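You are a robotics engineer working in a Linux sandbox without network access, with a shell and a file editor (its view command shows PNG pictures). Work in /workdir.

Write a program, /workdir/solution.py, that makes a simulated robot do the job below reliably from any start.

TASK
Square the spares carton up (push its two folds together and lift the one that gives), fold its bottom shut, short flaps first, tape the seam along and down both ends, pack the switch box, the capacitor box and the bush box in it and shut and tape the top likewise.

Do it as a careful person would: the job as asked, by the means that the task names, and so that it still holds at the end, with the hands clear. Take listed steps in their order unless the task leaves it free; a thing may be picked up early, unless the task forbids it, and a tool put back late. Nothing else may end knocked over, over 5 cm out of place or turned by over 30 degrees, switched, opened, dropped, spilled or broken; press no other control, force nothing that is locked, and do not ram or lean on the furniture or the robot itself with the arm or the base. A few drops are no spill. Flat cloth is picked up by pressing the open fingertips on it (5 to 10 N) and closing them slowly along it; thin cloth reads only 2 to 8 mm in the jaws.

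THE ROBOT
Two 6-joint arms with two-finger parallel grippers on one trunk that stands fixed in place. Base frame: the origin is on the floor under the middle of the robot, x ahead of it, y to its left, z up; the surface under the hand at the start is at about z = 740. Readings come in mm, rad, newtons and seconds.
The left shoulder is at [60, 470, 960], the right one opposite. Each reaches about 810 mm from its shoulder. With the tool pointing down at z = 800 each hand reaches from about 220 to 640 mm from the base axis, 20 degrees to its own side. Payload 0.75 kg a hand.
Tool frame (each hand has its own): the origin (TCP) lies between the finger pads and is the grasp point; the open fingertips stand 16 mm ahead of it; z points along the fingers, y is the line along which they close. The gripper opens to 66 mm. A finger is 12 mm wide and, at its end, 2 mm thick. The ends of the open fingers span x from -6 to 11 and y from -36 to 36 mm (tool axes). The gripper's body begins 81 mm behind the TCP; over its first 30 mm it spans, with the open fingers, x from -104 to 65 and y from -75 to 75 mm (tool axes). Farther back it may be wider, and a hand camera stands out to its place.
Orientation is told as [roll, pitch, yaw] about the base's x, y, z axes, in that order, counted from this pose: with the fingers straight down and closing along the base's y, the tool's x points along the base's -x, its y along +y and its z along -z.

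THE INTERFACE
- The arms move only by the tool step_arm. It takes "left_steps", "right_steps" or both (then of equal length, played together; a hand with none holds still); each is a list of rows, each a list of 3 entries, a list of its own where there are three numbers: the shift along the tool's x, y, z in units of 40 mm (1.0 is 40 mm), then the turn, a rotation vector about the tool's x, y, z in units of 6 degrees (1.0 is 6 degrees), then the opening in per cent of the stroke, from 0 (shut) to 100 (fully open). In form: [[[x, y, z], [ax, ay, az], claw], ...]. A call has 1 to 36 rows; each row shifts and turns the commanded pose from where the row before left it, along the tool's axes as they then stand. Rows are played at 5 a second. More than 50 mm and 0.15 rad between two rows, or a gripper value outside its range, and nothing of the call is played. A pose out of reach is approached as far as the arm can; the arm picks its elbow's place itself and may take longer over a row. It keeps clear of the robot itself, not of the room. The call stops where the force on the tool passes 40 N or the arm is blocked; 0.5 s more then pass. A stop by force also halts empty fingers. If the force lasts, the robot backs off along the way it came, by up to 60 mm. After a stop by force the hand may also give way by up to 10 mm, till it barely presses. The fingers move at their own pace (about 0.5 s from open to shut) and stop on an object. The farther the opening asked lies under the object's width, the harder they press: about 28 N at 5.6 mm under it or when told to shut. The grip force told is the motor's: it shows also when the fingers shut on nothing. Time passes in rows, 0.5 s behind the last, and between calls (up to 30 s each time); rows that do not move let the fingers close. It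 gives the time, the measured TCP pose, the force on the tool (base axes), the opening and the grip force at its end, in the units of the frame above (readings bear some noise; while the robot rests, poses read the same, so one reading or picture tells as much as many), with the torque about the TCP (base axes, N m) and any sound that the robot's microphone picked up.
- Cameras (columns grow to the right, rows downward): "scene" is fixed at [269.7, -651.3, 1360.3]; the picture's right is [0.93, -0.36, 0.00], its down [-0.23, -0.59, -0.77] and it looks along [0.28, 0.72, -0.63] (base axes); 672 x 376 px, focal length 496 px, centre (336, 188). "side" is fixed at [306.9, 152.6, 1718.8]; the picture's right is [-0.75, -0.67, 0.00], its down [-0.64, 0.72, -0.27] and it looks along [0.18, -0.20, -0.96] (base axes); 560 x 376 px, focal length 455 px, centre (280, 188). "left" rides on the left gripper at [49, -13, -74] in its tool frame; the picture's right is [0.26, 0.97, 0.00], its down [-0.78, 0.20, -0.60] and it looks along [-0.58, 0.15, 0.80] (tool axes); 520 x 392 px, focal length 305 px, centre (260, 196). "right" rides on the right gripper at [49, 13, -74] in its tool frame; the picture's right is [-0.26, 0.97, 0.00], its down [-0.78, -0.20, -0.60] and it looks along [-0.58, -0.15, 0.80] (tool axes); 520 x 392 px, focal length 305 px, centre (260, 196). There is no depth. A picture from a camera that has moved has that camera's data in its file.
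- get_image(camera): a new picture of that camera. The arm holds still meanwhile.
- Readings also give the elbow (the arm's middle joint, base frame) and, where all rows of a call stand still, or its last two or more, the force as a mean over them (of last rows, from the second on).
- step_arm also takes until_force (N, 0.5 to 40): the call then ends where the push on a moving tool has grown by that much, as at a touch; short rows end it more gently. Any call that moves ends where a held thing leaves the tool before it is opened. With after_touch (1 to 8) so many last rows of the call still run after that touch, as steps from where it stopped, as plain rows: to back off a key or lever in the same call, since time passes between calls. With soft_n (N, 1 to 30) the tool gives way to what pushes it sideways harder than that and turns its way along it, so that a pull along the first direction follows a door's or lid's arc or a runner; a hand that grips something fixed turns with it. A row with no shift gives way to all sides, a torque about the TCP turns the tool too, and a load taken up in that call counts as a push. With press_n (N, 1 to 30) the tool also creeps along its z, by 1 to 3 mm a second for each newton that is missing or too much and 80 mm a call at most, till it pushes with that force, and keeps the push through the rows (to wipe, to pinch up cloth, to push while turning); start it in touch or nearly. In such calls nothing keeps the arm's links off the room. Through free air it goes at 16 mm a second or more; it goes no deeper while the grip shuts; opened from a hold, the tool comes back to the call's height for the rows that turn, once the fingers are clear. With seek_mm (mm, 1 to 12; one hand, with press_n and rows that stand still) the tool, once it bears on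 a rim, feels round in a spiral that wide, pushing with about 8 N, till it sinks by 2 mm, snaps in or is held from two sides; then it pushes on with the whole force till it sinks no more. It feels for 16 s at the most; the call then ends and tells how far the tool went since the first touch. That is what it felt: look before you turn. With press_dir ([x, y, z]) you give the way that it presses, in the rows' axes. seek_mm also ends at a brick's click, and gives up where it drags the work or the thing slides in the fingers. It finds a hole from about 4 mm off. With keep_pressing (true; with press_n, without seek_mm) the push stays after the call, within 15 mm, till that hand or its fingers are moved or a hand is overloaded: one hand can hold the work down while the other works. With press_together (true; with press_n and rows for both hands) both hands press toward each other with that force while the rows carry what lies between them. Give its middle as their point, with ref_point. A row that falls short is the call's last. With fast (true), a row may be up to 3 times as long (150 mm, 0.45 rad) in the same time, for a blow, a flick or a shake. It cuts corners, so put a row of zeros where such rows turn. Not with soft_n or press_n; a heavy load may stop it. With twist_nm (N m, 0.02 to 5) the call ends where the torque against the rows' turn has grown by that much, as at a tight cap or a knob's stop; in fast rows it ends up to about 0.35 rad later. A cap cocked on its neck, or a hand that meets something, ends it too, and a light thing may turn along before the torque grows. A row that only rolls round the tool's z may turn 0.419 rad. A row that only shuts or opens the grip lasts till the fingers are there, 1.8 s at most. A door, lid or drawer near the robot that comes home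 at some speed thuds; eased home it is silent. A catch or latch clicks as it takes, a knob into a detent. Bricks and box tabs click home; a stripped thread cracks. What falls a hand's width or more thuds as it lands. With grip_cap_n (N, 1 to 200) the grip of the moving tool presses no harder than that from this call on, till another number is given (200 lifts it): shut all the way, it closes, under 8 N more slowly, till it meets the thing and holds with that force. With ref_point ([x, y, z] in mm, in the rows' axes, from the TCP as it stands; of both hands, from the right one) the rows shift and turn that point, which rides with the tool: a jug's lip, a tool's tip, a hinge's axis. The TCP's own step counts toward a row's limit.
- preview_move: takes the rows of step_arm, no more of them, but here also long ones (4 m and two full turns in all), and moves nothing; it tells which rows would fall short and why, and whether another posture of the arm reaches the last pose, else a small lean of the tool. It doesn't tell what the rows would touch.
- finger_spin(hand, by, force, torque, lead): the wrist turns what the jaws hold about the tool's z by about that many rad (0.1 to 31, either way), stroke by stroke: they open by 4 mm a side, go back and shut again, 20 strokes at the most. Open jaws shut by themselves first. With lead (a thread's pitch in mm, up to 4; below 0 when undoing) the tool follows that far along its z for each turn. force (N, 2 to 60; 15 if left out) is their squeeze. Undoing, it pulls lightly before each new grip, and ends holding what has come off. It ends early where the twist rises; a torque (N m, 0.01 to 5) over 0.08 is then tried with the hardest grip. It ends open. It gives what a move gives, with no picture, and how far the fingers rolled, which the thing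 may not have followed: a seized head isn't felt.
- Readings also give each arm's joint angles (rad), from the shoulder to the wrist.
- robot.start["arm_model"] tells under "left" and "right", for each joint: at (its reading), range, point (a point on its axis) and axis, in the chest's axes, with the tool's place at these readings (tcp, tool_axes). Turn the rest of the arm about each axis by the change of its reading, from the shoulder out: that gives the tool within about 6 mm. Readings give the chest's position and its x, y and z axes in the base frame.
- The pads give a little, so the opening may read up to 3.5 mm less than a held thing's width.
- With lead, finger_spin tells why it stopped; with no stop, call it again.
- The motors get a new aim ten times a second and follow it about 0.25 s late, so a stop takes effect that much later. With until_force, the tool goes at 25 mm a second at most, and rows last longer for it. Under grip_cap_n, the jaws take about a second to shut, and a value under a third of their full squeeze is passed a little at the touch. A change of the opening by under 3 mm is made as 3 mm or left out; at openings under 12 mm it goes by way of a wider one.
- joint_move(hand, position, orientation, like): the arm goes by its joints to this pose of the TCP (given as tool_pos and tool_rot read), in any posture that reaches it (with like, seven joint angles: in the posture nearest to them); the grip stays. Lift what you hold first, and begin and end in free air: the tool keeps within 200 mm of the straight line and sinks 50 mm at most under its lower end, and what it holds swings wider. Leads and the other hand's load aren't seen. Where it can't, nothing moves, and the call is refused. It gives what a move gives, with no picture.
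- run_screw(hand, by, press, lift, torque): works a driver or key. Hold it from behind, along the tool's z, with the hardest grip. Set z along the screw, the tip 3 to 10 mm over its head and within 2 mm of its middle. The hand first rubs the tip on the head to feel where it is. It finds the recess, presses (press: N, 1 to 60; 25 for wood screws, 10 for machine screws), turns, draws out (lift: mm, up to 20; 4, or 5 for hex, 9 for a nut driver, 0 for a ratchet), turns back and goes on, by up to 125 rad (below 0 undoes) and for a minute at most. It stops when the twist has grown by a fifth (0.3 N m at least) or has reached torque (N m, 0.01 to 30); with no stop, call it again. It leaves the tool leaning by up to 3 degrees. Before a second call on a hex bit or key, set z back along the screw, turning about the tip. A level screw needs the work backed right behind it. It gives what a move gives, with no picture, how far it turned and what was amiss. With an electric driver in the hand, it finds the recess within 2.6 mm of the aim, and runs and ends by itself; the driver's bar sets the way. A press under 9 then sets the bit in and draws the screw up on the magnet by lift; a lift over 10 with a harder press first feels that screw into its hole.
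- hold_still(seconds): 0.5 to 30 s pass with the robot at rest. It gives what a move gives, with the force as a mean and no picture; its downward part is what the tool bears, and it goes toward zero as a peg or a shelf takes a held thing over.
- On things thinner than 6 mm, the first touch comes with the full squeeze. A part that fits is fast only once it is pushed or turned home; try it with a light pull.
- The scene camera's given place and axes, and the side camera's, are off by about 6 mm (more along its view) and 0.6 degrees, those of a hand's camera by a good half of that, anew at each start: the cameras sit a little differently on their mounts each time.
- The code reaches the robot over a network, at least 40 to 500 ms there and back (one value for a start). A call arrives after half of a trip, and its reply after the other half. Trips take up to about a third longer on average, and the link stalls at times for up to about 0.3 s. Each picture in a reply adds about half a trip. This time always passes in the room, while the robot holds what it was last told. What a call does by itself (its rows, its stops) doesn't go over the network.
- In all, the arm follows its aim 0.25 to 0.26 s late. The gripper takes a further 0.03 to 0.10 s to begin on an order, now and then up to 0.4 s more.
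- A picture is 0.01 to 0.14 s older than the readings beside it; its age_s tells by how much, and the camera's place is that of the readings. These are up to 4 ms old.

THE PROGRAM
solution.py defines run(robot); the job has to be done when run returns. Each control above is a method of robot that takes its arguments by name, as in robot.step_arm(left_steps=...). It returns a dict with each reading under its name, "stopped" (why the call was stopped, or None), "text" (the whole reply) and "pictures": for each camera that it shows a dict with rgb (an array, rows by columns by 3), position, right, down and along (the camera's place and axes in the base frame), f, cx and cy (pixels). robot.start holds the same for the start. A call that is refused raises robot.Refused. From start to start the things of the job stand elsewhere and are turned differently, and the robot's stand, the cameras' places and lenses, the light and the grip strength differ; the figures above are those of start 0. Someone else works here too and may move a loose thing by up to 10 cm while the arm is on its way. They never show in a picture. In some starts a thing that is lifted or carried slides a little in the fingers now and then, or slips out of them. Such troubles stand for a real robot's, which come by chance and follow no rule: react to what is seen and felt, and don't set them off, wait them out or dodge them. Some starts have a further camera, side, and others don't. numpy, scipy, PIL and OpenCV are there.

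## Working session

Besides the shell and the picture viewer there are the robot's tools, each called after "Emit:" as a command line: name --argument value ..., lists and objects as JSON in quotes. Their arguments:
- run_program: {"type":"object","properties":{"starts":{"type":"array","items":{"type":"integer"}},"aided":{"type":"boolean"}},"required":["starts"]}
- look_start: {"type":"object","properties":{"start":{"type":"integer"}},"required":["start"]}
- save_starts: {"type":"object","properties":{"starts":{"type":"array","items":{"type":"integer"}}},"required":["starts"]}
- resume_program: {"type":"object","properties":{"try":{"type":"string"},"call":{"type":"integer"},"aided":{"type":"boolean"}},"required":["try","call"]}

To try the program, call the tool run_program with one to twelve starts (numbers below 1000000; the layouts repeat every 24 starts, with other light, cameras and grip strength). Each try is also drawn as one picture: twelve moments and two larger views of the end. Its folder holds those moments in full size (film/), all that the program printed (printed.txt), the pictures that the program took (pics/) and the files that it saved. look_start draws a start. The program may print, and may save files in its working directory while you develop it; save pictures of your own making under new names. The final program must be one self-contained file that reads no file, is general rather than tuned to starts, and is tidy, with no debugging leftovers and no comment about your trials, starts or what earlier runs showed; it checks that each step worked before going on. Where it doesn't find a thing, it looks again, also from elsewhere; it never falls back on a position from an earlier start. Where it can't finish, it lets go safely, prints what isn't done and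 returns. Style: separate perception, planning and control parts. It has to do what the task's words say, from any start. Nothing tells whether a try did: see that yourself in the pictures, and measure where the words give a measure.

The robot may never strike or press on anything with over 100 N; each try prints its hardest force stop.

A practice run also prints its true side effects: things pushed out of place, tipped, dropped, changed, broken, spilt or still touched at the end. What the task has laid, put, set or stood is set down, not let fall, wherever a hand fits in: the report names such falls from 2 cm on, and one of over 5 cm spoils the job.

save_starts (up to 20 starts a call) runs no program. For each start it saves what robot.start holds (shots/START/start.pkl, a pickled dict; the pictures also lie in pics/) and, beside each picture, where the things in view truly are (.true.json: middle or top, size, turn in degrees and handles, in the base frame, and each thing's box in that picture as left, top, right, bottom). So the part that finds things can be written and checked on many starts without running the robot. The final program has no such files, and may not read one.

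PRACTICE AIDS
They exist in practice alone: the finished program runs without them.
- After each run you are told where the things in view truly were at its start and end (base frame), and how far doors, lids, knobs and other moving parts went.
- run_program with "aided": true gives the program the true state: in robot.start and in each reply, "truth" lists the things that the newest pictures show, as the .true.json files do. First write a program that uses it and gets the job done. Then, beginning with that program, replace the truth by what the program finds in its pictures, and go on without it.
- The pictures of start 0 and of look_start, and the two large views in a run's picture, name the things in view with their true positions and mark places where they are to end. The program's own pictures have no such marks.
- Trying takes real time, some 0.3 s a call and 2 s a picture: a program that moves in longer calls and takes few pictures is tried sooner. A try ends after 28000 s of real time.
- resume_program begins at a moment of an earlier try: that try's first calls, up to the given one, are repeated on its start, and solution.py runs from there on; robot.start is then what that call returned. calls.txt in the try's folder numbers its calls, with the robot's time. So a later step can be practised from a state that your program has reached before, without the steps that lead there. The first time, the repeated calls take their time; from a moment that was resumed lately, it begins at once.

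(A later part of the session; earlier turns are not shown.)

```bash
cd /workdir && cat src/p3_views.py src/p4_flat.py src/p5_carton.py src/p6_things.py src/p7_eyes.py
```

```text
# ---------------------------------------------------------------------------
# Perception: pictures, and where the cameras and the arms truly are.
# ---------------------------------------------------------------------------

TABLE = 740.0


class View:
    """One picture. `place` and `axes` (right, down, along) follow the calibration."""

    def __init__(self, camera, picture, hand=None):
        self.camera, self.rgb = camera, np.ascontiguousarray(picture["rgb"], np.uint8)
        self.f, self.centre = picture["f"], vec(picture["cx"], picture["cy"]) - 0.5
        self.place = vec(*picture["position"])
        self.axes = Rotation.from_matrix(np.transpose([picture[k] for k in ("right", "down", "along")])).as_matrix()
        self.arm = hand and hand.arm
        self.joints = hand and hand.read_joints
        p, R = self.arm.pose(self.joints) if hand else (np.zeros(3), np.eye(3))
        self.mounted = R.T @ (self.place - p), R.T @ self.axes

    def correct(self, errors):
        """Errors: shift and turn of the camera on its mount, then the offsets of its arm's joints."""
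        p, R = self.arm.pose(self.joints + errors[6:]) if self.arm else (np.zeros(3), np.eye(3))
        self.place = p + R @ (self.mounted[0] + errors[:3])
        self.axes = R @ from_rotvec(errors[3:6]) @ self.mounted[1]
        return self

    def project(self, points):
        local = (points - self.place) @ self.axes
        return self.centre + self.f * local[..., :2] / np.maximum(local[..., 2:], 1)

    def rays(self, pixels):
        flat = (pixels - self.centre) / self.f
        return flat @ self.axes[:, :2].T + self.axes[:, 2]

    def on_level(self, pixels, z):
        rays = self.rays(pixels)
        return self.place + rays * (z - self.place[2]) / rays[..., 2:]

    def homography(self, origin, across, down):
        """From the pixels of a map, which lies at `origin` with these steps, to the picture's."""
        K = np.array([[self.f, 0, self.centre[0]], [0, self.f, self.centre[1]], [0, 0, 1]])
        return K @ self.axes.T @ np.column_stack([across, down, origin - self.place])

    def mapped(self, image, origin, across, down, size):
        """An image of this view as it lies on a plane, and where the plane is in the picture."""
        H = self.homography(origin, across, down)
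        flags = cv2.INTER_LINEAR | cv2.WARP_INVERSE_MAP
        ahead = H[2, 0] * np.arange(size[0]) + H[2, 1] * np.arange(size[1])[:, None] + H[2, 2] > 0
        seen = cv2.warpPerspective((~self.robot).astype(np.uint8) * 255, H, size, flags=flags) == 255
        return cv2.warpPerspective(image, H, size, flags=flags), seen & ahead

    @cached_property
    def robot(self):
        """Where the picture shows large dark grey parts."""
        smooth = cv2.GaussianBlur(self.rgb, (0, 0), 1).astype(float)
        top, low = smooth.max(axis=2), smooth.min(axis=2)
        dark = ((top - low < 0.27 * top + 4) & (top < 110) | (top < 32)).astype(np.uint8)
        size = 9 if self.arm else 5
        return cv2.dilate(cv2.morphologyEx(dark, cv2.MORPH_OPEN, np.ones((size, size))), np.ones((7, 7))) > 0


def table_features(view):
    """Features of the picture as laid on the table: places there, turns, descriptors and pixels."""
    origin, across, down = vec(720, 420, TABLE + 5), -Y / 1.2, -X / 1.2
    grey, seen = view.mapped(cv2.cvtColor(view.rgb, cv2.COLOR_RGB2GRAY), origin, across, down, (1010, 580))
    mask = cv2.erode(seen.astype(np.uint8), np.ones((7, 7)))
    points, descriptors = cv2.SIFT_create(contrastThreshold=0.008).detectAndCompute(grey, mask)
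    if len(points) < 2:
        return None
    best = np.argsort([-point.response for point in points])[:1500]
    places = np.array([points[i].pt for i in best]) - 0.25
    pixels = cv2.perspectiveTransform(places[None], view.homography(origin, across, down))[0]
    return places, np.array([points[i].angle for i in best]), descriptors[best], pixels


def matched_pixels(a, b):
    """The pixels at which two pictures show the same spots of the table top."""
    pairs = np.array([(first.queryIdx, first.trainIdx) for first, second in cv2.BFMatcher().knnMatch(a[2], b[2], k=2)
                      if first.distance < 0.78 * second.distance], int).reshape(-1, 2)
    i, j = pairs.T
    near = (np.linalg.norm(a[0][i] - b[0][j], axis=1) < 150) & (np.abs(wrap(a[1][i] - b[1][j])) < 25)
    i, j = i[near], j[near]
    agree = cv2.findHomography(a[0][i], b[0][j], cv2.RANSAC, 5.0)[1] if len(i) >= 12 else None
    if agree is None or agree.sum() < 10:
        return None
    return a[3][i[agree[:, 0] > 0]], b[3][j[agree[:, 0] > 0]]


class Calibration:
    """Joint offsets and camera mounts, from spots of the table top that several pictures show."""

    FIXED_SPREAD = vec(6, 6, 6, 0.01, 0.01, 0.01)
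    HAND_SPREAD = vec(4.5, 2.5, 4.5, 0.004, 0.004, 0.004, 0.01, 0.009, 0.005, 0.04, 0.025, 0.03)

    def __init__(self, views):
        self.views = views
        spreads = {view.camera: self.HAND_SPREAD if view.arm else self.FIXED_SPREAD for view in views}
        ends = np.cumsum([len(spread) for spread in spreads.values()])
        self.slices = {name: slice(end - len(spreads[name]), end) for name, end in zip(spreads, ends)}
        self.spread = np.concatenate(list(spreads.values()))
        self.values = np.zeros(len(self.spread))
        features = [table_features(view) for view in views]
        self.pairs = [(views[i], views[j], *pixels) for i in range(len(views)) for j in range(i)
                      if features[i] and features[j] and (pixels := matched_pixels(features[i], features[j]))]

    def errors(self, camera):
        return (self.values * self.spread)[self.slices[camera]]

    def misses(self, values, level):
        """For each match, in pixels: how far the rays miss each other, and their meeting its expected level."""
        self.values = values
        for view in self.views:
            view.correct(self.errors(view.camera))
        out = []
        for a, b, pixels_a, pixels_b in self.pairs:
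            on_a, on_b = a.on_level(pixels_a, TABLE), b.on_level(pixels_b, TABLE)
            height, doubt = level(on_a)
            slope_a, slope_b = ((on - view.place)[:, :2] / (TABLE - view.place[2]) for on, view in ((on_a, a), (on_b, b)))
            parallax = slope_a - slope_b
            miss = (on_a - on_b)[:, :2] + parallax * height[:, None]
            size = np.linalg.norm(parallax, axis=1) + 1e-6
            grain = np.hypot(*(np.linalg.norm(on - view.place, axis=1) / view.f for on, view in ((on_a, a), (on_b, b))))
            out.append(np.column_stack([(miss[:, 0] * parallax[:, 1] - miss[:, 1] * parallax[:, 0]) / size / grain,
                                        (miss * parallax).sum(axis=1) / size / np.hypot(grain, size * doubt / 0.3)]))
        return np.vstack(out)

    def solve(self, level, scales):
        """`level` gives the expected height over the table at given places, and its doubt."""
        share = np.concatenate([np.full(len(pair[2]), 1 / max(len(pair[2]), 25)) for pair in self.pairs])
        for scale in scales:
            values = self.values
            miss = self.misses(values, level)
            J = np.array([(self.misses(values + 0.01 * step, level) - miss).ravel() / 0.01
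                          for step in np.eye(len(values))])
            weight = np.repeat(share / (1 + (miss ** 2).sum(axis=1) / scale ** 2), 2) / (0.4 * scale) ** 2
            self.values = values - np.linalg.solve((J * weight) @ J.T + np.eye(len(values)),
                                                   (J * weight) @ miss.ravel() + values)
        return np.median(np.linalg.norm(self.misses(self.values, level), axis=1))


def any_level(places):
    return np.full(len(places), 5.0), np.full(len(places), 6.0)
def darkness(view):
    """How much darker than their brown surroundings the pixels are: print and slots."""
    smooth = cv2.GaussianBlur(view.rgb, (0, 0), 0.7)
    ground = cv2.morphologyEx(smooth, cv2.MORPH_CLOSE, np.ones((15, 15))).astype(np.float32) + 1
    brown = (ground[..., 2] < 0.8 * ground[..., 0]) & (ground[..., 1] > 0.6 * ground[..., 0])
    return np.clip(1 - smooth[..., 0] / ground[..., 0], 0, 0.5) * brown


class FlatCarton:
    """The flat carton: its middle and its yaw, which is 0 when the folds lie left and right."""

    HALF_LENGTH, HALF_WIDTH, FACE = 185.0, 123.0, TABLE + 10.5
    MARKS = [((48, 123), (32.5, 37.5), 1.0), ((-123, -48), (32.5, 37.5), 1.0),
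             ((-5.5, 27.5), (-148, -2), 0.65), ((-25.5, -17), (-138, -11), 0.3)]

    def __init__(self, x, y, yaw, likeness=1.0):
        self.middle, self.yaw, self.likeness = vec(x, y, TABLE), yaw, likeness

    def level(self, places):
        """Expected height over the table at these places, and its doubt."""
        local = np.abs((places - self.middle) @ turn(Z, self.yaw))[:, :2]
        outside = (local - (self.HALF_WIDTH, self.HALF_LENGTH)).max(axis=1)
        return np.where(outside < 5, 9.0, 0.0), np.select([outside < -12, outside < 20], [3, 10], 0.2)

    @classmethod
    def find(cls, views):
        maps = [view.mapped(darkness(view), vec(150, -400, cls.FACE), X, Y, (600, 750)) for view in views]
        count = np.sum([seen for _, seen in maps], axis=0)
        dark = (np.sum([image * seen for image, seen in maps], axis=0) / np.maximum(count, 1)).astype(np.float32)
        rough = cls.match(dark, (300, 375), np.arange(-60, 61, 3.0), 3, 165)
        return cls.match(dark, rough.middle[:2] - (150, -400), rough.yaw + np.arange(-3, 3.1, 0.3), 1, 8)

    @classmethod
    def match(cls, dark, around, yaws, step, reach):
        """Slides the marks over the map of darkness, within `reach` mm of a place."""
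        marks = np.zeros((360, 240), np.float32)
        across, along = np.meshgrid(np.arange(240) - 119.5, np.arange(360) - 179.5)
        for (x0, x1), (y0, y1), shade in cls.MARKS:
            marks[(across > x0) & (across < x1) & (along > y0) & (along < y1)] = shade
        marks, dark = (cv2.GaussianBlur(image, (0, 0), step + 0.5) for image in (marks, dark))
        marks = cv2.resize(marks, None, fx=1 / step, fy=1 / step, interpolation=cv2.INTER_AREA)
        margin, best = reach // step, cls(0, 0, 0, -1)
        size = np.array(marks.shape[::-1]) + 2 * margin
        for yaw in yaws:
            A = turn(Z, yaw)[:2, :2] * step
            window = cv2.warpAffine(dark, np.column_stack([A, around - A @ (size - 1) / 2]), size.tolist(),
                                    flags=cv2.INTER_LINEAR | cv2.WARP_INVERSE_MAP)
            _, likeness, _, at = cv2.minMaxLoc(cv2.matchTemplate(window, marks, cv2.TM_CCOEFF_NORMED))
            if likeness > best.likeness:
                best = cls(*(around + A @ (np.array(at) - margin) + (150, -400)), yaw, likeness)
        return best
Panel = namedtuple("Panel", "name corner across out")


class Carton:
    """The opened carton, lying with its working end toward the robot or standing with that end up.

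    u runs along the seam, to the left at yaw 0, and v across it, away from the robot. `shear` is the angle between
    long and short walls. `flaps` are the working end's (left, right, far, near), 0 straight and 90 shut.
    `closed` tells that the other end is shut.
    """

    HALF_LONG, HALF_SHORT, HALF_HEIGHT = 111.5, 76.5, 48.0
    SHORT_FLAP, LONG_FLAP, SHORT_DROP = 75.0, 75.0, 4.0

    def __init__(self, x, y, yaw, lying, closed, shear=90.0, flaps=(0, 0, 0, 0), likeness=1.0):
        self.x, self.y, self.yaw, self.lying, self.closed = x, y, yaw, lying, closed
        self.shear, self.flaps, self.likeness = shear, tuple(flaps), likeness
        self.place = vec(x, y, TABLE)
        self.u, self.v = vec(-sin(yaw), cos(yaw), 0), vec(cos(yaw), sin(yaw), 0)
        self.end, upright = (-self.v, Z) if lying else (Z, self.v)
        self.across = upright * sin(shear) - self.u * cos(shear)
        if lying:
            self.centre = self.place + 2 * Z + self.HALF_SHORT * self.across
        else:
            self.centre = self.place + self.standing_height(closed) * Z
        self.top = self.centre + self.HALF_HEIGHT * self.end

    @classmethod
    def standing_height(cls, closed):
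        return cls.HALF_HEIGHT + (2 if closed else cls.LONG_FLAP + 0.5)

    def but(self, **changes):
        names = ("x", "y", "yaw", "lying", "closed", "shear", "flaps", "likeness")
        return Carton(**{name: getattr(self, name) for name in names} | changes)

    def panels(self):
        """Walls and flaps, each with a corner and its two sides from there."""
        long, short = self.HALF_LONG * self.u, self.HALF_SHORT * self.across
        panels = []
        for i, (offset, half) in enumerate(((long, short), (-long, short), (short, long), (-short, long))):
            middle, inward = self.centre + offset, unit(np.cross(half, self.end))
            inward *= -np.sign(inward @ offset)
            drop, length = (self.SHORT_DROP, self.SHORT_FLAP) if i < 2 else (0, self.LONG_FLAP)
            rise, inset = (self.HALF_HEIGHT - drop) * self.end, half - 4 * unit(half)
            panels.append(Panel(("wall", i), middle - half - rise, 2 * half, 2 * rise))
            for name, sense, angle in (("flap", 1, self.flaps[i]), ("foot", -1, 90 * self.closed)):
                panels.append(Panel((name, i), middle - inset + sense * rise, 2 * inset,
                                    length * (sense * cos(angle) * self.end + sin(angle) * inward)))
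        return panels

    def blocks(self):
        return [Block(corner + (across + out) / 2, axes(np.cross(across, out), x=across),
                      vec(np.linalg.norm(across) / 2, np.linalg.norm(out) / 2, 1.5))
                for _, corner, across, out in self.panels()]
Kind = namedtuple("Kind", "name size hues")
BOXES = (Kind("switch box", (80, 46, 36), (50, 90)), Kind("capacitor box", (70, 42, 34), (100, 120)),
         Kind("bush box", (60, 40, 30), (19, 30)))


class Box:
    """A small box that stands upright: the middle of its top, and the bearing of its long side."""

    def __init__(self, kind, top, yaw, likeness=1.0):
        self.kind, self.top, self.yaw, self.likeness = kind, top, yaw, likeness

    def block(self):
        return Block(self.top - self.kind.size[2] / 2 * Z, turn(Z, self.yaw), vec(*self.kind.size) / 2 + 5)


class Gun:
    """The tape gun. Its origin is the roller's middle; x runs from the handle to it, z along it, y to the blade."""

    ROLL, GRIP = vec(-105, 60, 0), vec(-187, 33.5, -10)
    LYING_HEIGHT, WEIGHT = TABLE + 29, 3.8
    BALLS = ((ROLL, 60), (vec(-20, 10, 0), 38), (vec(-60, 15, 0), 35), (vec(-235, 33, 0), 24), (vec(-280, 33, 0), 24))

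    def __init__(self, origin, frame, likeness=1.0):
        self.origin, self.frame, self.likeness = origin, frame, likeness

    def at(self, points):
        return self.origin + points @ self.frame.T

    def moved(self, p, R):
        """This gun, given in the axes of a hand that is at this pose, in the base's."""
        return Gun(p + R @ self.origin, R @ self.frame, self.likeness)

    def within(self, p, R):
        """This gun in the axes of a hand that is at this pose."""
        return Gun(R.T @ (self.origin - p), R.T @ self.frame, self.likeness)

    def block(self):
        return Block(self.at(vec(-141, 50.5, 0)), self.frame, vec(154, 63, 29))

    def load(self):
        return Load([(*self.at(centre), radius) for centre, radius in self.BALLS], self.WEIGHT,
                    self.at(vec(-115, 40, 0)), self.origin)
class Eyes:
    """Takes pictures from suitable places and keeps the calibration."""

    SURVEY = [(0.60, 0.71, 0.85, 0.70, 1.77, 0.62), (0.26, 0.34, 2.01, 1.62, 0.77, 1.71),
              (0.26, -0.04, 2.34, 1.09, 1.19, -0.36), (1.49, 0.11, 2.09, -0.96, 1.25, -0.25),
              (1.33, 0.10, 2.39, -2.22, 0.59, -1.78), (0.64, 0.72, 0.79, -0.06, 1.46, -2.56),
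              (0.60, 0.74, 0.97, 0.12, 1.49, -1.69)]

    def __init__(self, control, pictures):
        self.control, self.calibration = control, None
        self.fixed = {name: vec(*picture["position"]) for name, picture in pictures.items() if name not in control.hands}

    def view(self, camera):
        view = View(camera, self.control.picture(camera), self.control.hands.get(camera))
        return view.correct(self.calibration.errors(camera)) if self.calibration else view

    def views(self, hands=("left", "right")):
        return [self.view(camera) for camera in (*self.fixed, *hands)]

    def viewpoint(self, hand, target, choice=0):
        """A pose from which the hand sees the target, with its arm little in the fixed cameras' way."""
        spots = target + [(x, y, 0) for x in (-90, 0, 90) for y in (-130, 0, 130)]
        options = []
        for bearing in (0, 30, 55, -25):
            for lean, distance in ((0, 330), (15, 380), (28, 430)):
                R = turn(Z, hand.side * bearing) @ leaning(hand.side, lean)
                p = target - R @ (CAMERA_PLACE * (1, hand.side, 1) + distance * CAMERA_AIM * (1, hand.side, 1))
                q = hand.arm.postures(p, R)[0]
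                centres, radii = hand.balls(q)
                if hand.arm.room(q) < 0.1 or min((distance_to(block, centres) - radii).min()
                                                 for block in self.control.obstacles()) < 20:
                    continue
                cost = 0.001 * abs(bearing - 20) + 0.004 * lean
                for name, place in self.fixed.items():
                    rays = (spots - place) / np.linalg.norm(spots - place, axis=1)[:, None]
                    apart = np.linalg.norm(np.cross(rays[:, None], centres - place), axis=2) - radii
                    cost += (1 if name == "scene" else 0.4) * (apart.min(axis=1) < 15).mean()
                options.append((cost, Goal(p, R, FULL_GAP)))
        options.sort(key=lambda option: option[0])
        return options[min(choice, len(options) - 1)][1]

    def look_at(self, target, choice=0):
        self.control.swing({name: self.viewpoint(hand, target, choice) for name, hand in self.control.hands.items()})
        return self.views()

    def survey(self):
        """Calibrates arms and cameras on the table top, and finds the flat carton on it."""
        views = []
        for joints in self.SURVEY:
            self.control.swing({name: Goal(*hand.arm.pose(vec(*joints)), FULL_GAP)
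                                for name, hand in self.control.hands.items()}, rest=3)
            views += [self.view(name) for name in self.control.hands]
        views += self.look_at(vec(430, -40, TABLE))
        calibration = Calibration(views)
        calibration.solve(any_level, (20, 8, 3, 1.5, 1, 0.7))
        miss = calibration.solve(FlatCarton.find(views).level, (1.5, 1, 0.7, 0.7))
        self.calibration = calibration
        for name, hand in self.control.hands.items():
            hand.calibrate(calibration.errors(name)[6:])
        return views, miss
```

```bash
cd /workdir && cat src/p8_plans.py
```

```text
# ---------------------------------------------------------------------------
# Planning: the goals of the hands for each piece of work.
# ---------------------------------------------------------------------------

FLAT_PLACE, OPENING_PLACE = vec(392, -32, TABLE), vec(440, -90, TABLE)
FOLDING_POSE, TAPING_POSE, TIPPING_POSE = (365, -15, 13), (386, -108, 55), (415, -25, 0)
LYING_PLACE = vec(455, -25, TABLE)


def both(goal_of_side):
    return {name: goal_of_side(side) for name, side in SIDES}


def path(*steps):
    return {name: [step[name] for step in steps] for name in steps[0]}


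def edgewise(side, lean):
    """Fingers down and one behind the other along y, the hand leaning to its own side."""
    return axes(vec(0, -side * sin(lean), -cos(lean)), x=-X)


def attitude(carton, lean_u, lean_v, camera):
    """Fingers down, the hand leaning toward u and v, with its camera at that angle from u toward v."""
    return axes(-Z - carton.u * tan(lean_u) - carton.v * tan(lean_v),
                x=carton.u * cos(camera) + carton.v * sin(camera))


def on_flat(flat, share, height, force=0):
    """Both hands on the flat carton, that share of the way to its working place."""
    A, middle = turn(Z, flat.yaw * (1 - share)), flat.middle + (FLAT_PLACE - flat.middle) * share
    return both(lambda side: at_tip(middle + A @ vec(0, side * 125, height), A @ leaning(side, 4),
                                    FULL_GAP, -force * Z))


def at_folds(left, right, force, leans, down=3):
    """The fingertips at the two folds, pushing them together; the left ones also bear on the table."""
    push = force * unit(left - right)
    return {"left": at_tip(left, leaning(1, leans[0]), FULL_GAP, -push * (1, 1, 0) - down * Z),
            "right": at_tip(right, leaning(-1, leans[1]), 44, push)}


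def over_corner(carton, shear, forward=0, down=0, off=0, up=0):
    """The open right jaws astride the lying carton's upper right corner, as it is at that shear."""
    lean = np.interp(shear, (60, 100, 120), (20, 9, 0))
    corner = carton.place - (110 + 150 * cos(shear)) * carton.u + (6 + 150 * sin(shear)) * Z
    middle = corner + (67 - off - 34 * cos(lean)) * carton.u + (3 + up - 34 * sin(lean)) * Z
    return at_tip(middle, turn(Z, carton.yaw) @ edgewise(-1, lean), FULL_GAP, forward * carton.u - down * Z)


def at_left_fold(carton, off=0, up=0, force=0, lean=50):
    """The shut left fingers as a stop for the lying carton's lower left corner."""
    return at_tip(carton.place + (113 + off) * carton.u + (3 + up) * Z, turn(Z, carton.yaw) @ edgewise(1, lean),
                  0, -force * (Z + carton.u))


def by_short_flaps(centre, yaw, tip, gap, back=0, force=0):
    """Both hands at the short flaps of a carton that is tipped up from lying by that angle."""
    A = turn(Z, yaw) @ turn(Y, tip)
    R = axes(A @ vec(cos(12), 0, -sin(12)), y=A[:, 1])
    return both(lambda side: Goal(centre + A @ vec(-90, side * Carton.HALF_LONG, 30) - back * R[:, 2], R,
                                  gap, force * Z))


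def by_end_walls(centre, yaw, tip, force=0, off=0):
    """The fingertips square on the end walls of a carton that is tipped over from standing by that angle."""
    A = turn(Z, yaw) @ turn(Y, tip)
    spot, u = centre + A @ vec(-45, 0, 14), A[:, 1]
    return both(lambda side: at_tip(spot + side * u * (113 + off), axes(-side * u, x=A @ turn(Y, -65) @ -Z), 26,
                                    -side * u * force + 0.6 * Z * (force > 0)))


def at_end_edges(carton, force=0, off=0, up=0):
    """The open jaws astride the standing carton's two end edges, the outer pads pressing on them."""
    def goal(side):
        R, out = turn(Z, carton.yaw) @ edgewise(side, 27), side * carton.u
        pad = carton.top + (113 + off) * out + (up - 3) * Z
        return at_tip(pad + 15 * R[:, 2] + 33 * (Z * sin(27) - out * cos(27)), R, FULL_GAP, -force * out)

    return both(goal)


def on_flap(carton, long, side, angle, radius, along, force, off, R):
    """Shut fingers at a flap: a force above 0 folds it in, one below 0 out."""
    out, hinge_axis = (side * carton.v, carton.u) if long else (side * carton.u, carton.v)
    hinge = carton.top + (out * Carton.HALF_SHORT if long else out * Carton.HALF_LONG - Carton.SHORT_DROP * Z)
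    inward = -out * cos(angle) - Z * sin(angle)
    spot = hinge + radius * (Z * cos(angle) - out * sin(angle)) + along * hinge_axis - off * inward
    return at_tip(spot, R, 0, force * inward)


def spreading(carton, long):
    """From above the open end, down between two facing flaps and out over the walls."""
    leans, along = ({1: 32, -1: -30}, 12) if long else ({1: 20, -1: -15}, 0)
    return [both(lambda side: on_flap(carton, long, side, angle, radius, side * along, force, -3,
                                      attitude(carton, leans[side], 0, 90 + 90 * side)))
            for angle, radius, force in ((14, 110, 0), (22, 58, 0), (0, 56, -1), (-30, 56, -3),
                                         (-60, 56, -5), (-96, 56, -7))]


def behind_flap(start):
    """Angle, radius and force on the way from above to the back of a flap that stands at this angle."""
    return [(0.5 * start - 13, 125, 0), (start - 14, 94, 0), (start - 19, 69, 0), (start / 2 - 8, 60, 1)]


def folding_shorts(carton):
    """Both short flaps in, and as far past shut as they go, so that they spring back to nearly shut."""
    def goal(side, angle, radius, force):
        R = axes(-Z - side * carton.u * tan(15) + carton.v * tan(20), x=-side * carton.u * cos(50) - carton.v * sin(50))
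        return on_flap(carton, False, side, angle, radius, 28, force, 4, R)

    stations = behind_flap(min(*carton.flaps[:2], 0)) + [
        (0, 54, 3), (30, 52, 5), (60, 52, 6), (90, 52, 6), (105, 52, 6), (120, 52, 7), (135, 52, 8), (138, 52, 9)]
    return [both(lambda side: goal(side, *station)) for station in stations]


def folding_longs(carton):
    """Both long flaps in, over the edges of the short ones, and down."""
    def goal(side, out, angle, radius, force):
        R = attitude(carton, 40, out - 6, 180) if side > 0 else attitude(carton, -30, -out, 0)
        return on_flap(carton, True, side, angle, radius, side * np.clip(angle - 45, 0, 30) * 0.6, force, 2, R)

    start = min(*carton.flaps[2:], 0)
    stations = behind_flap(start) + [(0, 62, 3), (14, 62, 6), (24, 62, 8), (32, 62, 9), (40, 62, 9),
                                     (48, 62, 7), (60, 60, 7), (75, 56, 7), (92, 50, 9)]
    return [both(lambda side: goal(side, -start * np.interp(i, (2, 4), (0.3, 0)), *station))
            for i, station in enumerate(stations)]


def on_long_flaps(carton, along, height, force=0):
    """The open left hand across the seam, a finger on each long flap."""
    return at_tip(carton.top + along * carton.u + height * Z, attitude(carton, 35, 0, 0), FULL_GAP, -force * Z)


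def beside_seam(carton, across, height, force=0):
    """The shut left hand on the far flap, out of the tape gun's way."""
    return at_tip(carton.top + 10 * carton.u + across * carton.v + height * Z, attitude(carton, 22, 45, 0), 0,
                  force * (0.25 * carton.v - Z))


def gun_in_hand(slope):
    """The gun in the axes of a hand that grips its handle with the fingers at that slope to it."""
    return Gun(np.zeros(3), np.eye(3)).within(Gun.GRIP, axes(vec(cos(slope), 0, -sin(slope)), y=-Y))


def holding(held, gun, gap=0, push=np.zeros(3)):
    """The hand's goal that brings the held gun to the given place."""
    R = gun.frame @ held.frame.T
    return Goal(gun.origin - R @ held.origin, R, gap, push)


def over_handle(gun, roll, up, pitch, gap, back=0):
    """The hand above its grip on the lying gun, rolled about the handle and pitched toward the roller's end."""
    p, R = holding(gun_in_hand(56), gun)[:2]
    R = turn(gun.frame[:, 0], roll) @ turn(gun.frame[:, 1], -pitch) @ R
    return Goal(p + (up + 0.25 * abs(roll)) * Z - back * gun.frame[:, 0], R, gap)


def handle_roll(hand, gun):
    """The least roll about the handle that leaves the wrist room while the gun is taken or laid down."""
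    def merit(roll):
        goals = [over_handle(gun, roll, up, pitch, 0, back) for up, pitch, back in ((0, 0, 0), (45, 14, 25), (95, 26, 30))]
        return min(hand.posture(goals)[0], 0.12) - 0.002 * abs(roll)

    return max((0, -5, 5, -10, 10), key=merit)


def rolling(carton, held, along, height, lean, forward=0, up=0):
    """The roller on the seam's line, with the handle leaning ahead by that angle."""
    x, y = -carton.u * sin(lean) - Z * cos(lean), -carton.u * cos(lean) + Z * sin(lean)
    gun = Gun(carton.top + along * carton.u + height * Z, np.column_stack([x, y, np.cross(x, y)]))
    return holding(held, gun, 0, forward * carton.u + up * Z)


def above_box(box, height, gap):
    R = axes(-Z, x=turn(Z, wrap(box.yaw + 115, 180) - 115) @ X)
    return Goal(box.top + (height - 3) * Z, R, gap)


def in_carton(carton, kind, height, gap=None):
    """The left hand with a box at its place in the carton, leaning away from the end wall."""
    along, roll = ((0, 4), (56, -10), (-54, 14))[BOXES.index(kind)]
    p = carton.place + along * carton.u - 14 * carton.v + (6 + kind.size[2] + height) * Z
    return Goal(p + carton.u * roll * max(height - 30, 0) / 70, axes(-Z - carton.u * tan(roll), x=-carton.v), gap)
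```

```bash
cd /workdir && cat src/p9_job.py
```

```text
# ---------------------------------------------------------------------------
# The job: each step looks, acts, and looks again to see that it worked.
# ---------------------------------------------------------------------------

class Job:
    ROOM = [block_between((245, -900, 700), (1000, 900, TABLE)), block_between((-400, -900, 700), (160, 900, 835)),
            block_between((615, -250, 700), (1000, 200, 1005))]

    def __init__(self, robot):
        self.control = Control(robot)
        self.control.obstacles = self.obstacles
        self.eyes = Eyes(self.control, robot.start["pictures"])
        self.move, self.swing = self.control.move, self.control.swing
        self.flat = self.carton = self.gun = self.held = None
        self.boxes = {}

    def obstacles(self):
        things = list(self.boxes.values()) + ([self.gun] if self.gun and not self.held else [])
        return self.ROOM + [thing.block() for thing in things] + (self.carton.blocks() if self.carton else [])

    # Squaring up

    def drag_flat(self):
        self.swing(path(on_flat(self.flat, 0, 70), on_flat(self.flat, 0, 12), on_flat(self.flat, 1, 12)))
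        self.move(on_flat(self.flat, 0, 40))
        self.confirm_flat()
        self.move(on_flat(self.flat, 0, 32))
        self.move(on_flat(self.flat, 0, 12, 9), 6, rest=2)
        self.move(path(*[on_flat(self.flat, share, 12, 9) for share in np.linspace(0, 1, 5)]), 10)
        self.move(on_flat(self.flat, 1, 60))

    def open_flat(self):
        """Pushes the folds together, lifts the right one, and follows it up as the carton gives."""
        def folds(left, right, rise, *rest):
            return at_folds(self.flat.middle + left * along + Z, self.flat.middle - right * along + rise * Z, *rest)

        def opened(shear, force=3):
            share = np.interp(shear, (45, 85), (0, 1))
            left = (1 - share) * (self.flat.middle + 185 * along) + share * (OPENING_PLACE + 113 * Y) + 8 * Z
            right = left + vec(0, -229 - 150 * cos(shear), 150 * sin(shear) - 16)
            return at_folds(left, right, force, np.interp(shear, (45, 85), (28, 36)) * vec(1, 0) + (0, -8), 0)

        along = turn(Z, self.flat.yaw) @ Y
        high = {name: goal._replace(p=goal.p + 60 * Z) for name, goal in folds(198, 198, 2, 0, (16, 12), 0).items()}
        self.swing(path(high, opened(88)))
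        self.confirm_flat()
        along = turn(Z, self.flat.yaw) @ Y
        self.move(folds(197, 197, 2, 0, (16, 12)), 10)
        self.move(path(folds(186, 186, 2, 2, (18, 14)), folds(187, 187, 2, 9, (18, 14))), 3, rest=2)
        self.move(path(folds(187, 185, 38, 10, (22, 11)), folds(187, 185, 38, 12, (29, 5))), 5, 3)
        if self.span() < 364:
            raise Mishap("the fingers lost the folds")
        for force, *leans in ((16, 29, 5), (20, 29, 5), (22, 29, 5), (22, 29, -4), (23, 32, -10), (23, 32, 8),
                              (23, 25, 8), (23, 25, -6), (24, 31, 0)):
            self.move(folds(187, 185, 38, force, leans), 6, 3, rest=3)
            if self.span() < 364:
                break
        else:
            self.move(path(folds(187, 185, 38, 9, (22, 11)), folds(187, 187, 3, 8, (18, 14))), 5, 3)
            raise Mishap("the folds did not give")
        self.move(path(*[opened(shear) for shear in (45, 60, 75, 90)]), 10, 4)
        self.control.wait(3)
        left = opened(90, 0)["left"]
        rights = [at_tip(OPENING_PLACE + vec(0, -116 - 150 * cos(shear), 150 * sin(shear) - 8), leaning(-1, -4))
                  for shear in (70, 50, 36)]
        self.move({"right": rights + [rights[-1]._replace(p=rights[-1].p + vec(0, -15, 15)),
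                                      rights[-1]._replace(p=rights[-1].p + vec(0, 0, 100))],
                   "left": [left] * 3 + [left._replace(p=left.p + vec(0, 25, 20)),
                                         left._replace(p=left.p + vec(0, 35, 90))]}, 15)

    def span(self):
        return np.linalg.norm(self.control.left.tip - self.control.right.tip)

    def crease_walls(self):
        """Folds the walls as far past square as they go, from where they spring back to square."""
        def corner(*how):
            return {"right": over_corner(self.carton, *how)}

        start = self.carton.shear
        self.swing({"right": [over_corner(self.carton, start, off=15, up=55), over_corner(self.carton, 136)],
                    "left": [at_left_fold(self.carton, 35, 50), at_left_fold(self.carton)]})
        self.confirm_carton()
        self.move({"right": over_corner(self.carton, start, off=15, up=2),
                   "left": at_left_fold(self.carton, 12, 0, 1)}, 10)
        self.move(corner(start, 3) | {"left": at_left_fold(self.carton, 0, 0, 2)}, 6)
        self.move(path(*[corner(*how) for how in ((45, 4, 1), (58, 4, 1), (70, 5, 2), (85, 6, 4), (95, 6, 8),
                                                  (102, 4, 17)) if how[0] > start]), 8, rest=2)
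        self.move({"left": [at_left_fold(self.carton, 35, 35), at_left_fold(self.carton, 140, 150, 0, 30)]})
        self.move(path(corner(110, 3, 17), corner(120, 2, 16), corner(130, 1, 16), corner(137, 1, 16)), 8)
        self.control.wait(4)
        self.move(path(corner(120, 0, 4), corner(100, 0, 2), corner(90, 0, 0, 15), corner(90, 0, 0, 15, 70)), 10)

    # Turning the carton

    def stand_up(self):
        """Pinches both short flaps of the lying carton and sets it on its other end."""
        def tipped(share):
            centre = carton.centre + (goal.centre - carton.centre) * share
            centre[2] = TABLE + 22 + max(78 * cos(90 * share) + height * sin(90 * share), 93 + (height - 78) * share)
            return by_short_flaps(centre, carton.yaw + (goal.yaw - carton.yaw) * share, 90 * share, 0, force=0.6)

        def lying(gap, back=0, up=0):
            return by_short_flaps(carton.centre + up * Z, carton.yaw, 0, gap, back)

        def standing(gap, up=0):
            return by_short_flaps(goal.centre + up * Z, goal.yaw, 90, gap)

        carton = self.carton
        goal, height = Carton(*FOLDING_POSE, False, carton.closed), Carton.standing_height(carton.closed)
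        arc = [tipped(share) for share in np.linspace(0, 1, 7)]
        self.swing(path(lying(50, 65, 90), lying(50, 65), lying(50), *arc, standing(0)))
        self.move(lying(50, 65))
        self.confirm_carton()
        self.move(lying(50), 15)
        self.move(lying(0), rest=3)
        self.move(path(*arc), 20, 5)
        self.move(standing(0, -2), 7)
        self.move(standing(40), rest=2)
        self.move(standing(40, 68))

    def lay_down(self):
        """Takes the standing carton between the fingertips and lays it over with its upper end away."""
        def tipped(share):
            centre = carton.centre + (end - carton.centre) * share
            centre[2] = TABLE + 22 + max(123 * cos(90 * share) + 78 * sin(90 * share), 125 - 38 * share)
            return by_end_walls(centre, carton.yaw * (1 - share), 90 * share, 11)

        def standing(force, off=0, up=0):
            return by_end_walls(carton.centre + up * Z, carton.yaw, 0, force, off)

        def lying(force, off=0, up=0, back=0):
            return by_end_walls(end + up * Z - back * X, 0, 90, force, off)

        carton, end = self.carton, LYING_PLACE + 78.5 * Z
        arc = [tipped(share) for share in np.linspace(0, 1, 7)]
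        self.swing(path(standing(0, 40, 25), standing(0), *arc, lying(0), lying(0, 40, 70)))
        self.confirm_carton()
        self.move(standing(0, 15))
        self.move(path(standing(1), standing(11)), 6, rest=2)
        self.move(arc[0], 10)
        self.move(path(*arc[1:], lying(11, 0, 10)), 15)
        self.move(lying(11, 0, -2), 5)
        self.move(path(lying(0, 15), lying(0, 40, 70), lying(0, 30, 150, 40)), 12)

    def slide(self, pose):
        start = self.carton
        stations = [start.but(x=x, y=y, yaw=yaw) for x, y, yaw in np.linspace((start.x, start.y, start.yaw), pose, 7)]
        carrying = [at_end_edges(station, 7) for station in stations]
        self.swing(path(at_end_edges(start, 0, 14, 52), *carrying, at_end_edges(stations[-1], 0, 14, 50)))
        self.confirm_carton()
        self.move(at_end_edges(start, 0, 13), 15)
        self.move(path(at_end_edges(start, 1), carrying[0]), 5)
        self.move(path(*carrying[1:]), 10, 4)
        self.move(path(at_end_edges(stations[-1], 0, 12), at_end_edges(stations[-1], 0, 14, 50)), 12)

    # Flaps

    def spread(self, long):
        goals = spreading(self.carton, long)
        self.swing(path(*goals))
        self.confirm_carton()
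        self.move(goals[1])
        self.move(path(*goals[2:]), 10)
        self.control.wait(3)
        self.control.lift(100)

    def fold_shorts(self):
        goals = folding_shorts(self.carton)
        self.swing(path(*goals))
        self.confirm_carton()
        self.move(goals[1])
        self.move(path(*goals[2:]), 10)
        self.control.wait(8)
        self.move(path(*[{name: Goal(goal.p, goal.R) for name, goal in goals[i].items()} for i in (-3, -5, -6)]), 15)
        self.control.lift(70)

    def fold_longs(self):
        """The long flaps catch on the short ones at first, and work past them under a steady push."""
        def lag(goal):
            left, right = self.control.left.p - goal["left"].p, self.control.right.p - goal["right"].p
            return (left - right) @ self.carton.v

        goals = folding_longs(self.carton)
        self.swing(path(*goals))
        self.confirm_carton()
        self.move(goals[1])
        self.move(path(*goals[2:6]), 10)
        for goal in goals[6:9]:
            self.move(goal, 5)
            for _ in range(5):
                if lag(goal) > 18:
                    self.control.wait(3)
        if lag(goals[8]) > 30:
            raise Mishap("the long flaps are caught on the short ones")
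        self.move(path(*goals[9:]), 8)
        self.control.wait(8)
        self.control.lift(90)

    # Tape

    def take_gun(self):
        """Grips the handle lightly and raises it until it rests against the hand, then grips hard."""
        def hand(*how):
            return {"right": over_handle(self.gun, roll, *how)}

        roll = handle_roll(self.control.right, self.gun)
        self.swing(path(hand(45, 10, 50), hand(0, 0, 50), hand(45, 14, 0, 25), hand(95, 26, 0, 30)))
        self.confirm_gun()
        self.move(hand(0, 0, 50), 10)
        self.move(hand(0, 0, 0), rest=5, grip_cap_n=10)
        self.hold(gun_in_hand(50))
        self.move(path(hand(25, 6, 0, 8), hand(45, 14, 0, 25)), 8, rest=2)
        self.move(hand(45, 14, 0, 25), rest=2, grip_cap_n=200)
        self.hold(gun_in_hand(42))
        self.move(hand(95, 26, 0, 30), 14)

    def hold(self, held):
        self.held, self.control.right.load = held, held.load() if held else Load()

    def return_gun(self):
        def hand(up, pitch, gap):
            return {"right": over_handle(self.gun, roll, up, pitch, gap)}

        roll = handle_roll(self.control.right, self.gun)
        self.swing(path(hand(95, 26, 0), hand(0, 0, 0)), 25, 5)
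        self.move(hand(35, 12, 0), 20)
        self.move(path(hand(17, 6, 0), hand(0, 0, 0)), 7)
        self.hold(None)
        self.move(hand(0, 0, 50), rest=2)
        self.move(hand(50, 10, 50))

    def lay_tape(self):
        """One strip: up the right end wall, along the seam, down the left end wall, and cut off."""
        def roll(*stations, step=6):
            self.move({"right": [rolling(self.carton, self.held, *station) for station in stations]}, step)
            self.rolled()

        def left(place, *stations, step=20):
            self.move({"left": [place(self.carton, *station) for station in stations]}, step)

        self.swing({"left": [on_long_flaps(self.carton, 70, 85), on_long_flaps(self.carton, 70, 0)]})
        self.confirm_carton()
        left(on_long_flaps, (70, 42), (70, 15, 8), (70, 2, 14), step=8)
        self.carton = self.carton.but(flaps=(90,) * 4)
        self.swing({"right": [rolling(self.carton, self.held, *station) for station in (
            (-180, 20, 0), (-125, -48, 0), (-125, 14, 0), (20, 14, 0), (125, 12, 20), (125, -14, 55),
            (125, -54, 55), (132, -54, 30))]}, 25, 5)
        roll((-160, -48, 0), step=18)
        self.confirm_grip()
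        roll((-128, -48, 0), (-125, -48, 0, 6))
        roll((-125, 6, 0, 6, 2))
        roll((-124, 17, 0, 4, 2), (-105, 17, 0, 2, 0), (-103, 13.5, 0, 2, -6))
        roll((-70, 13.5, 0, 3, -7), (-30, 13.5, 3, 3, -7), (0, 13.5, 5, 3, -7), step=9)
        left(on_long_flaps, (70, 5), (110, 60), (170, 80), step=15)
        self.swing({"left": [beside_seam(self.carton, 150, 55), beside_seam(self.carton, 52, 1)]})
        roll((78, 13.5, 12, 3, -7), step=10)
        left(beside_seam, (100, 45), (52, 20), (52, 1, 9))
        roll((105, 13.5, 18, 3, -6), (122, 11, 20, 3, -5), (135, 7, 20, 2, -3))
        roll((135, -6, 22, 1, -2), (125, -8, 24, -5, -2))
        roll((125, -12, 55, -5, -2))
        roll((125, -54, 55, -5, -2))
        roll((127, -54, 30, -5, -1))
        roll((152, -48, 30), (162, 50, 20), step=15)
        left(beside_seam, (52, 30), (150, 70))
        roll((0, 110, 0), step=25)

    # Packing

    def pack(self, kind):
        def placing(*how):
            return {"left": in_carton(self.carton, kind, *how)}

        def picking(height, gap):
            return {"left": above_box(self.boxes[kind], height, gap)}

        self.swing(path(picking(130, FULL_GAP), picking(0, FULL_GAP), picking(170, FULL_GAP), placing(175), placing(0)))
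        self.move(picking(45, FULL_GAP))
        self.confirm_box(kind)
        self.move(path(picking(30, FULL_GAP), picking(0, FULL_GAP)), 10)
        self.move(picking(0, kind.size[1] - 8), rest=3)
        self.move(path(picking(170, None), placing(175), placing(30)))
        self.move(placing(0), 8)
        self.move(placing(0, kind.size[1] + 7), rest=2)
        self.move(placing(170))
        del self.boxes[kind]
```

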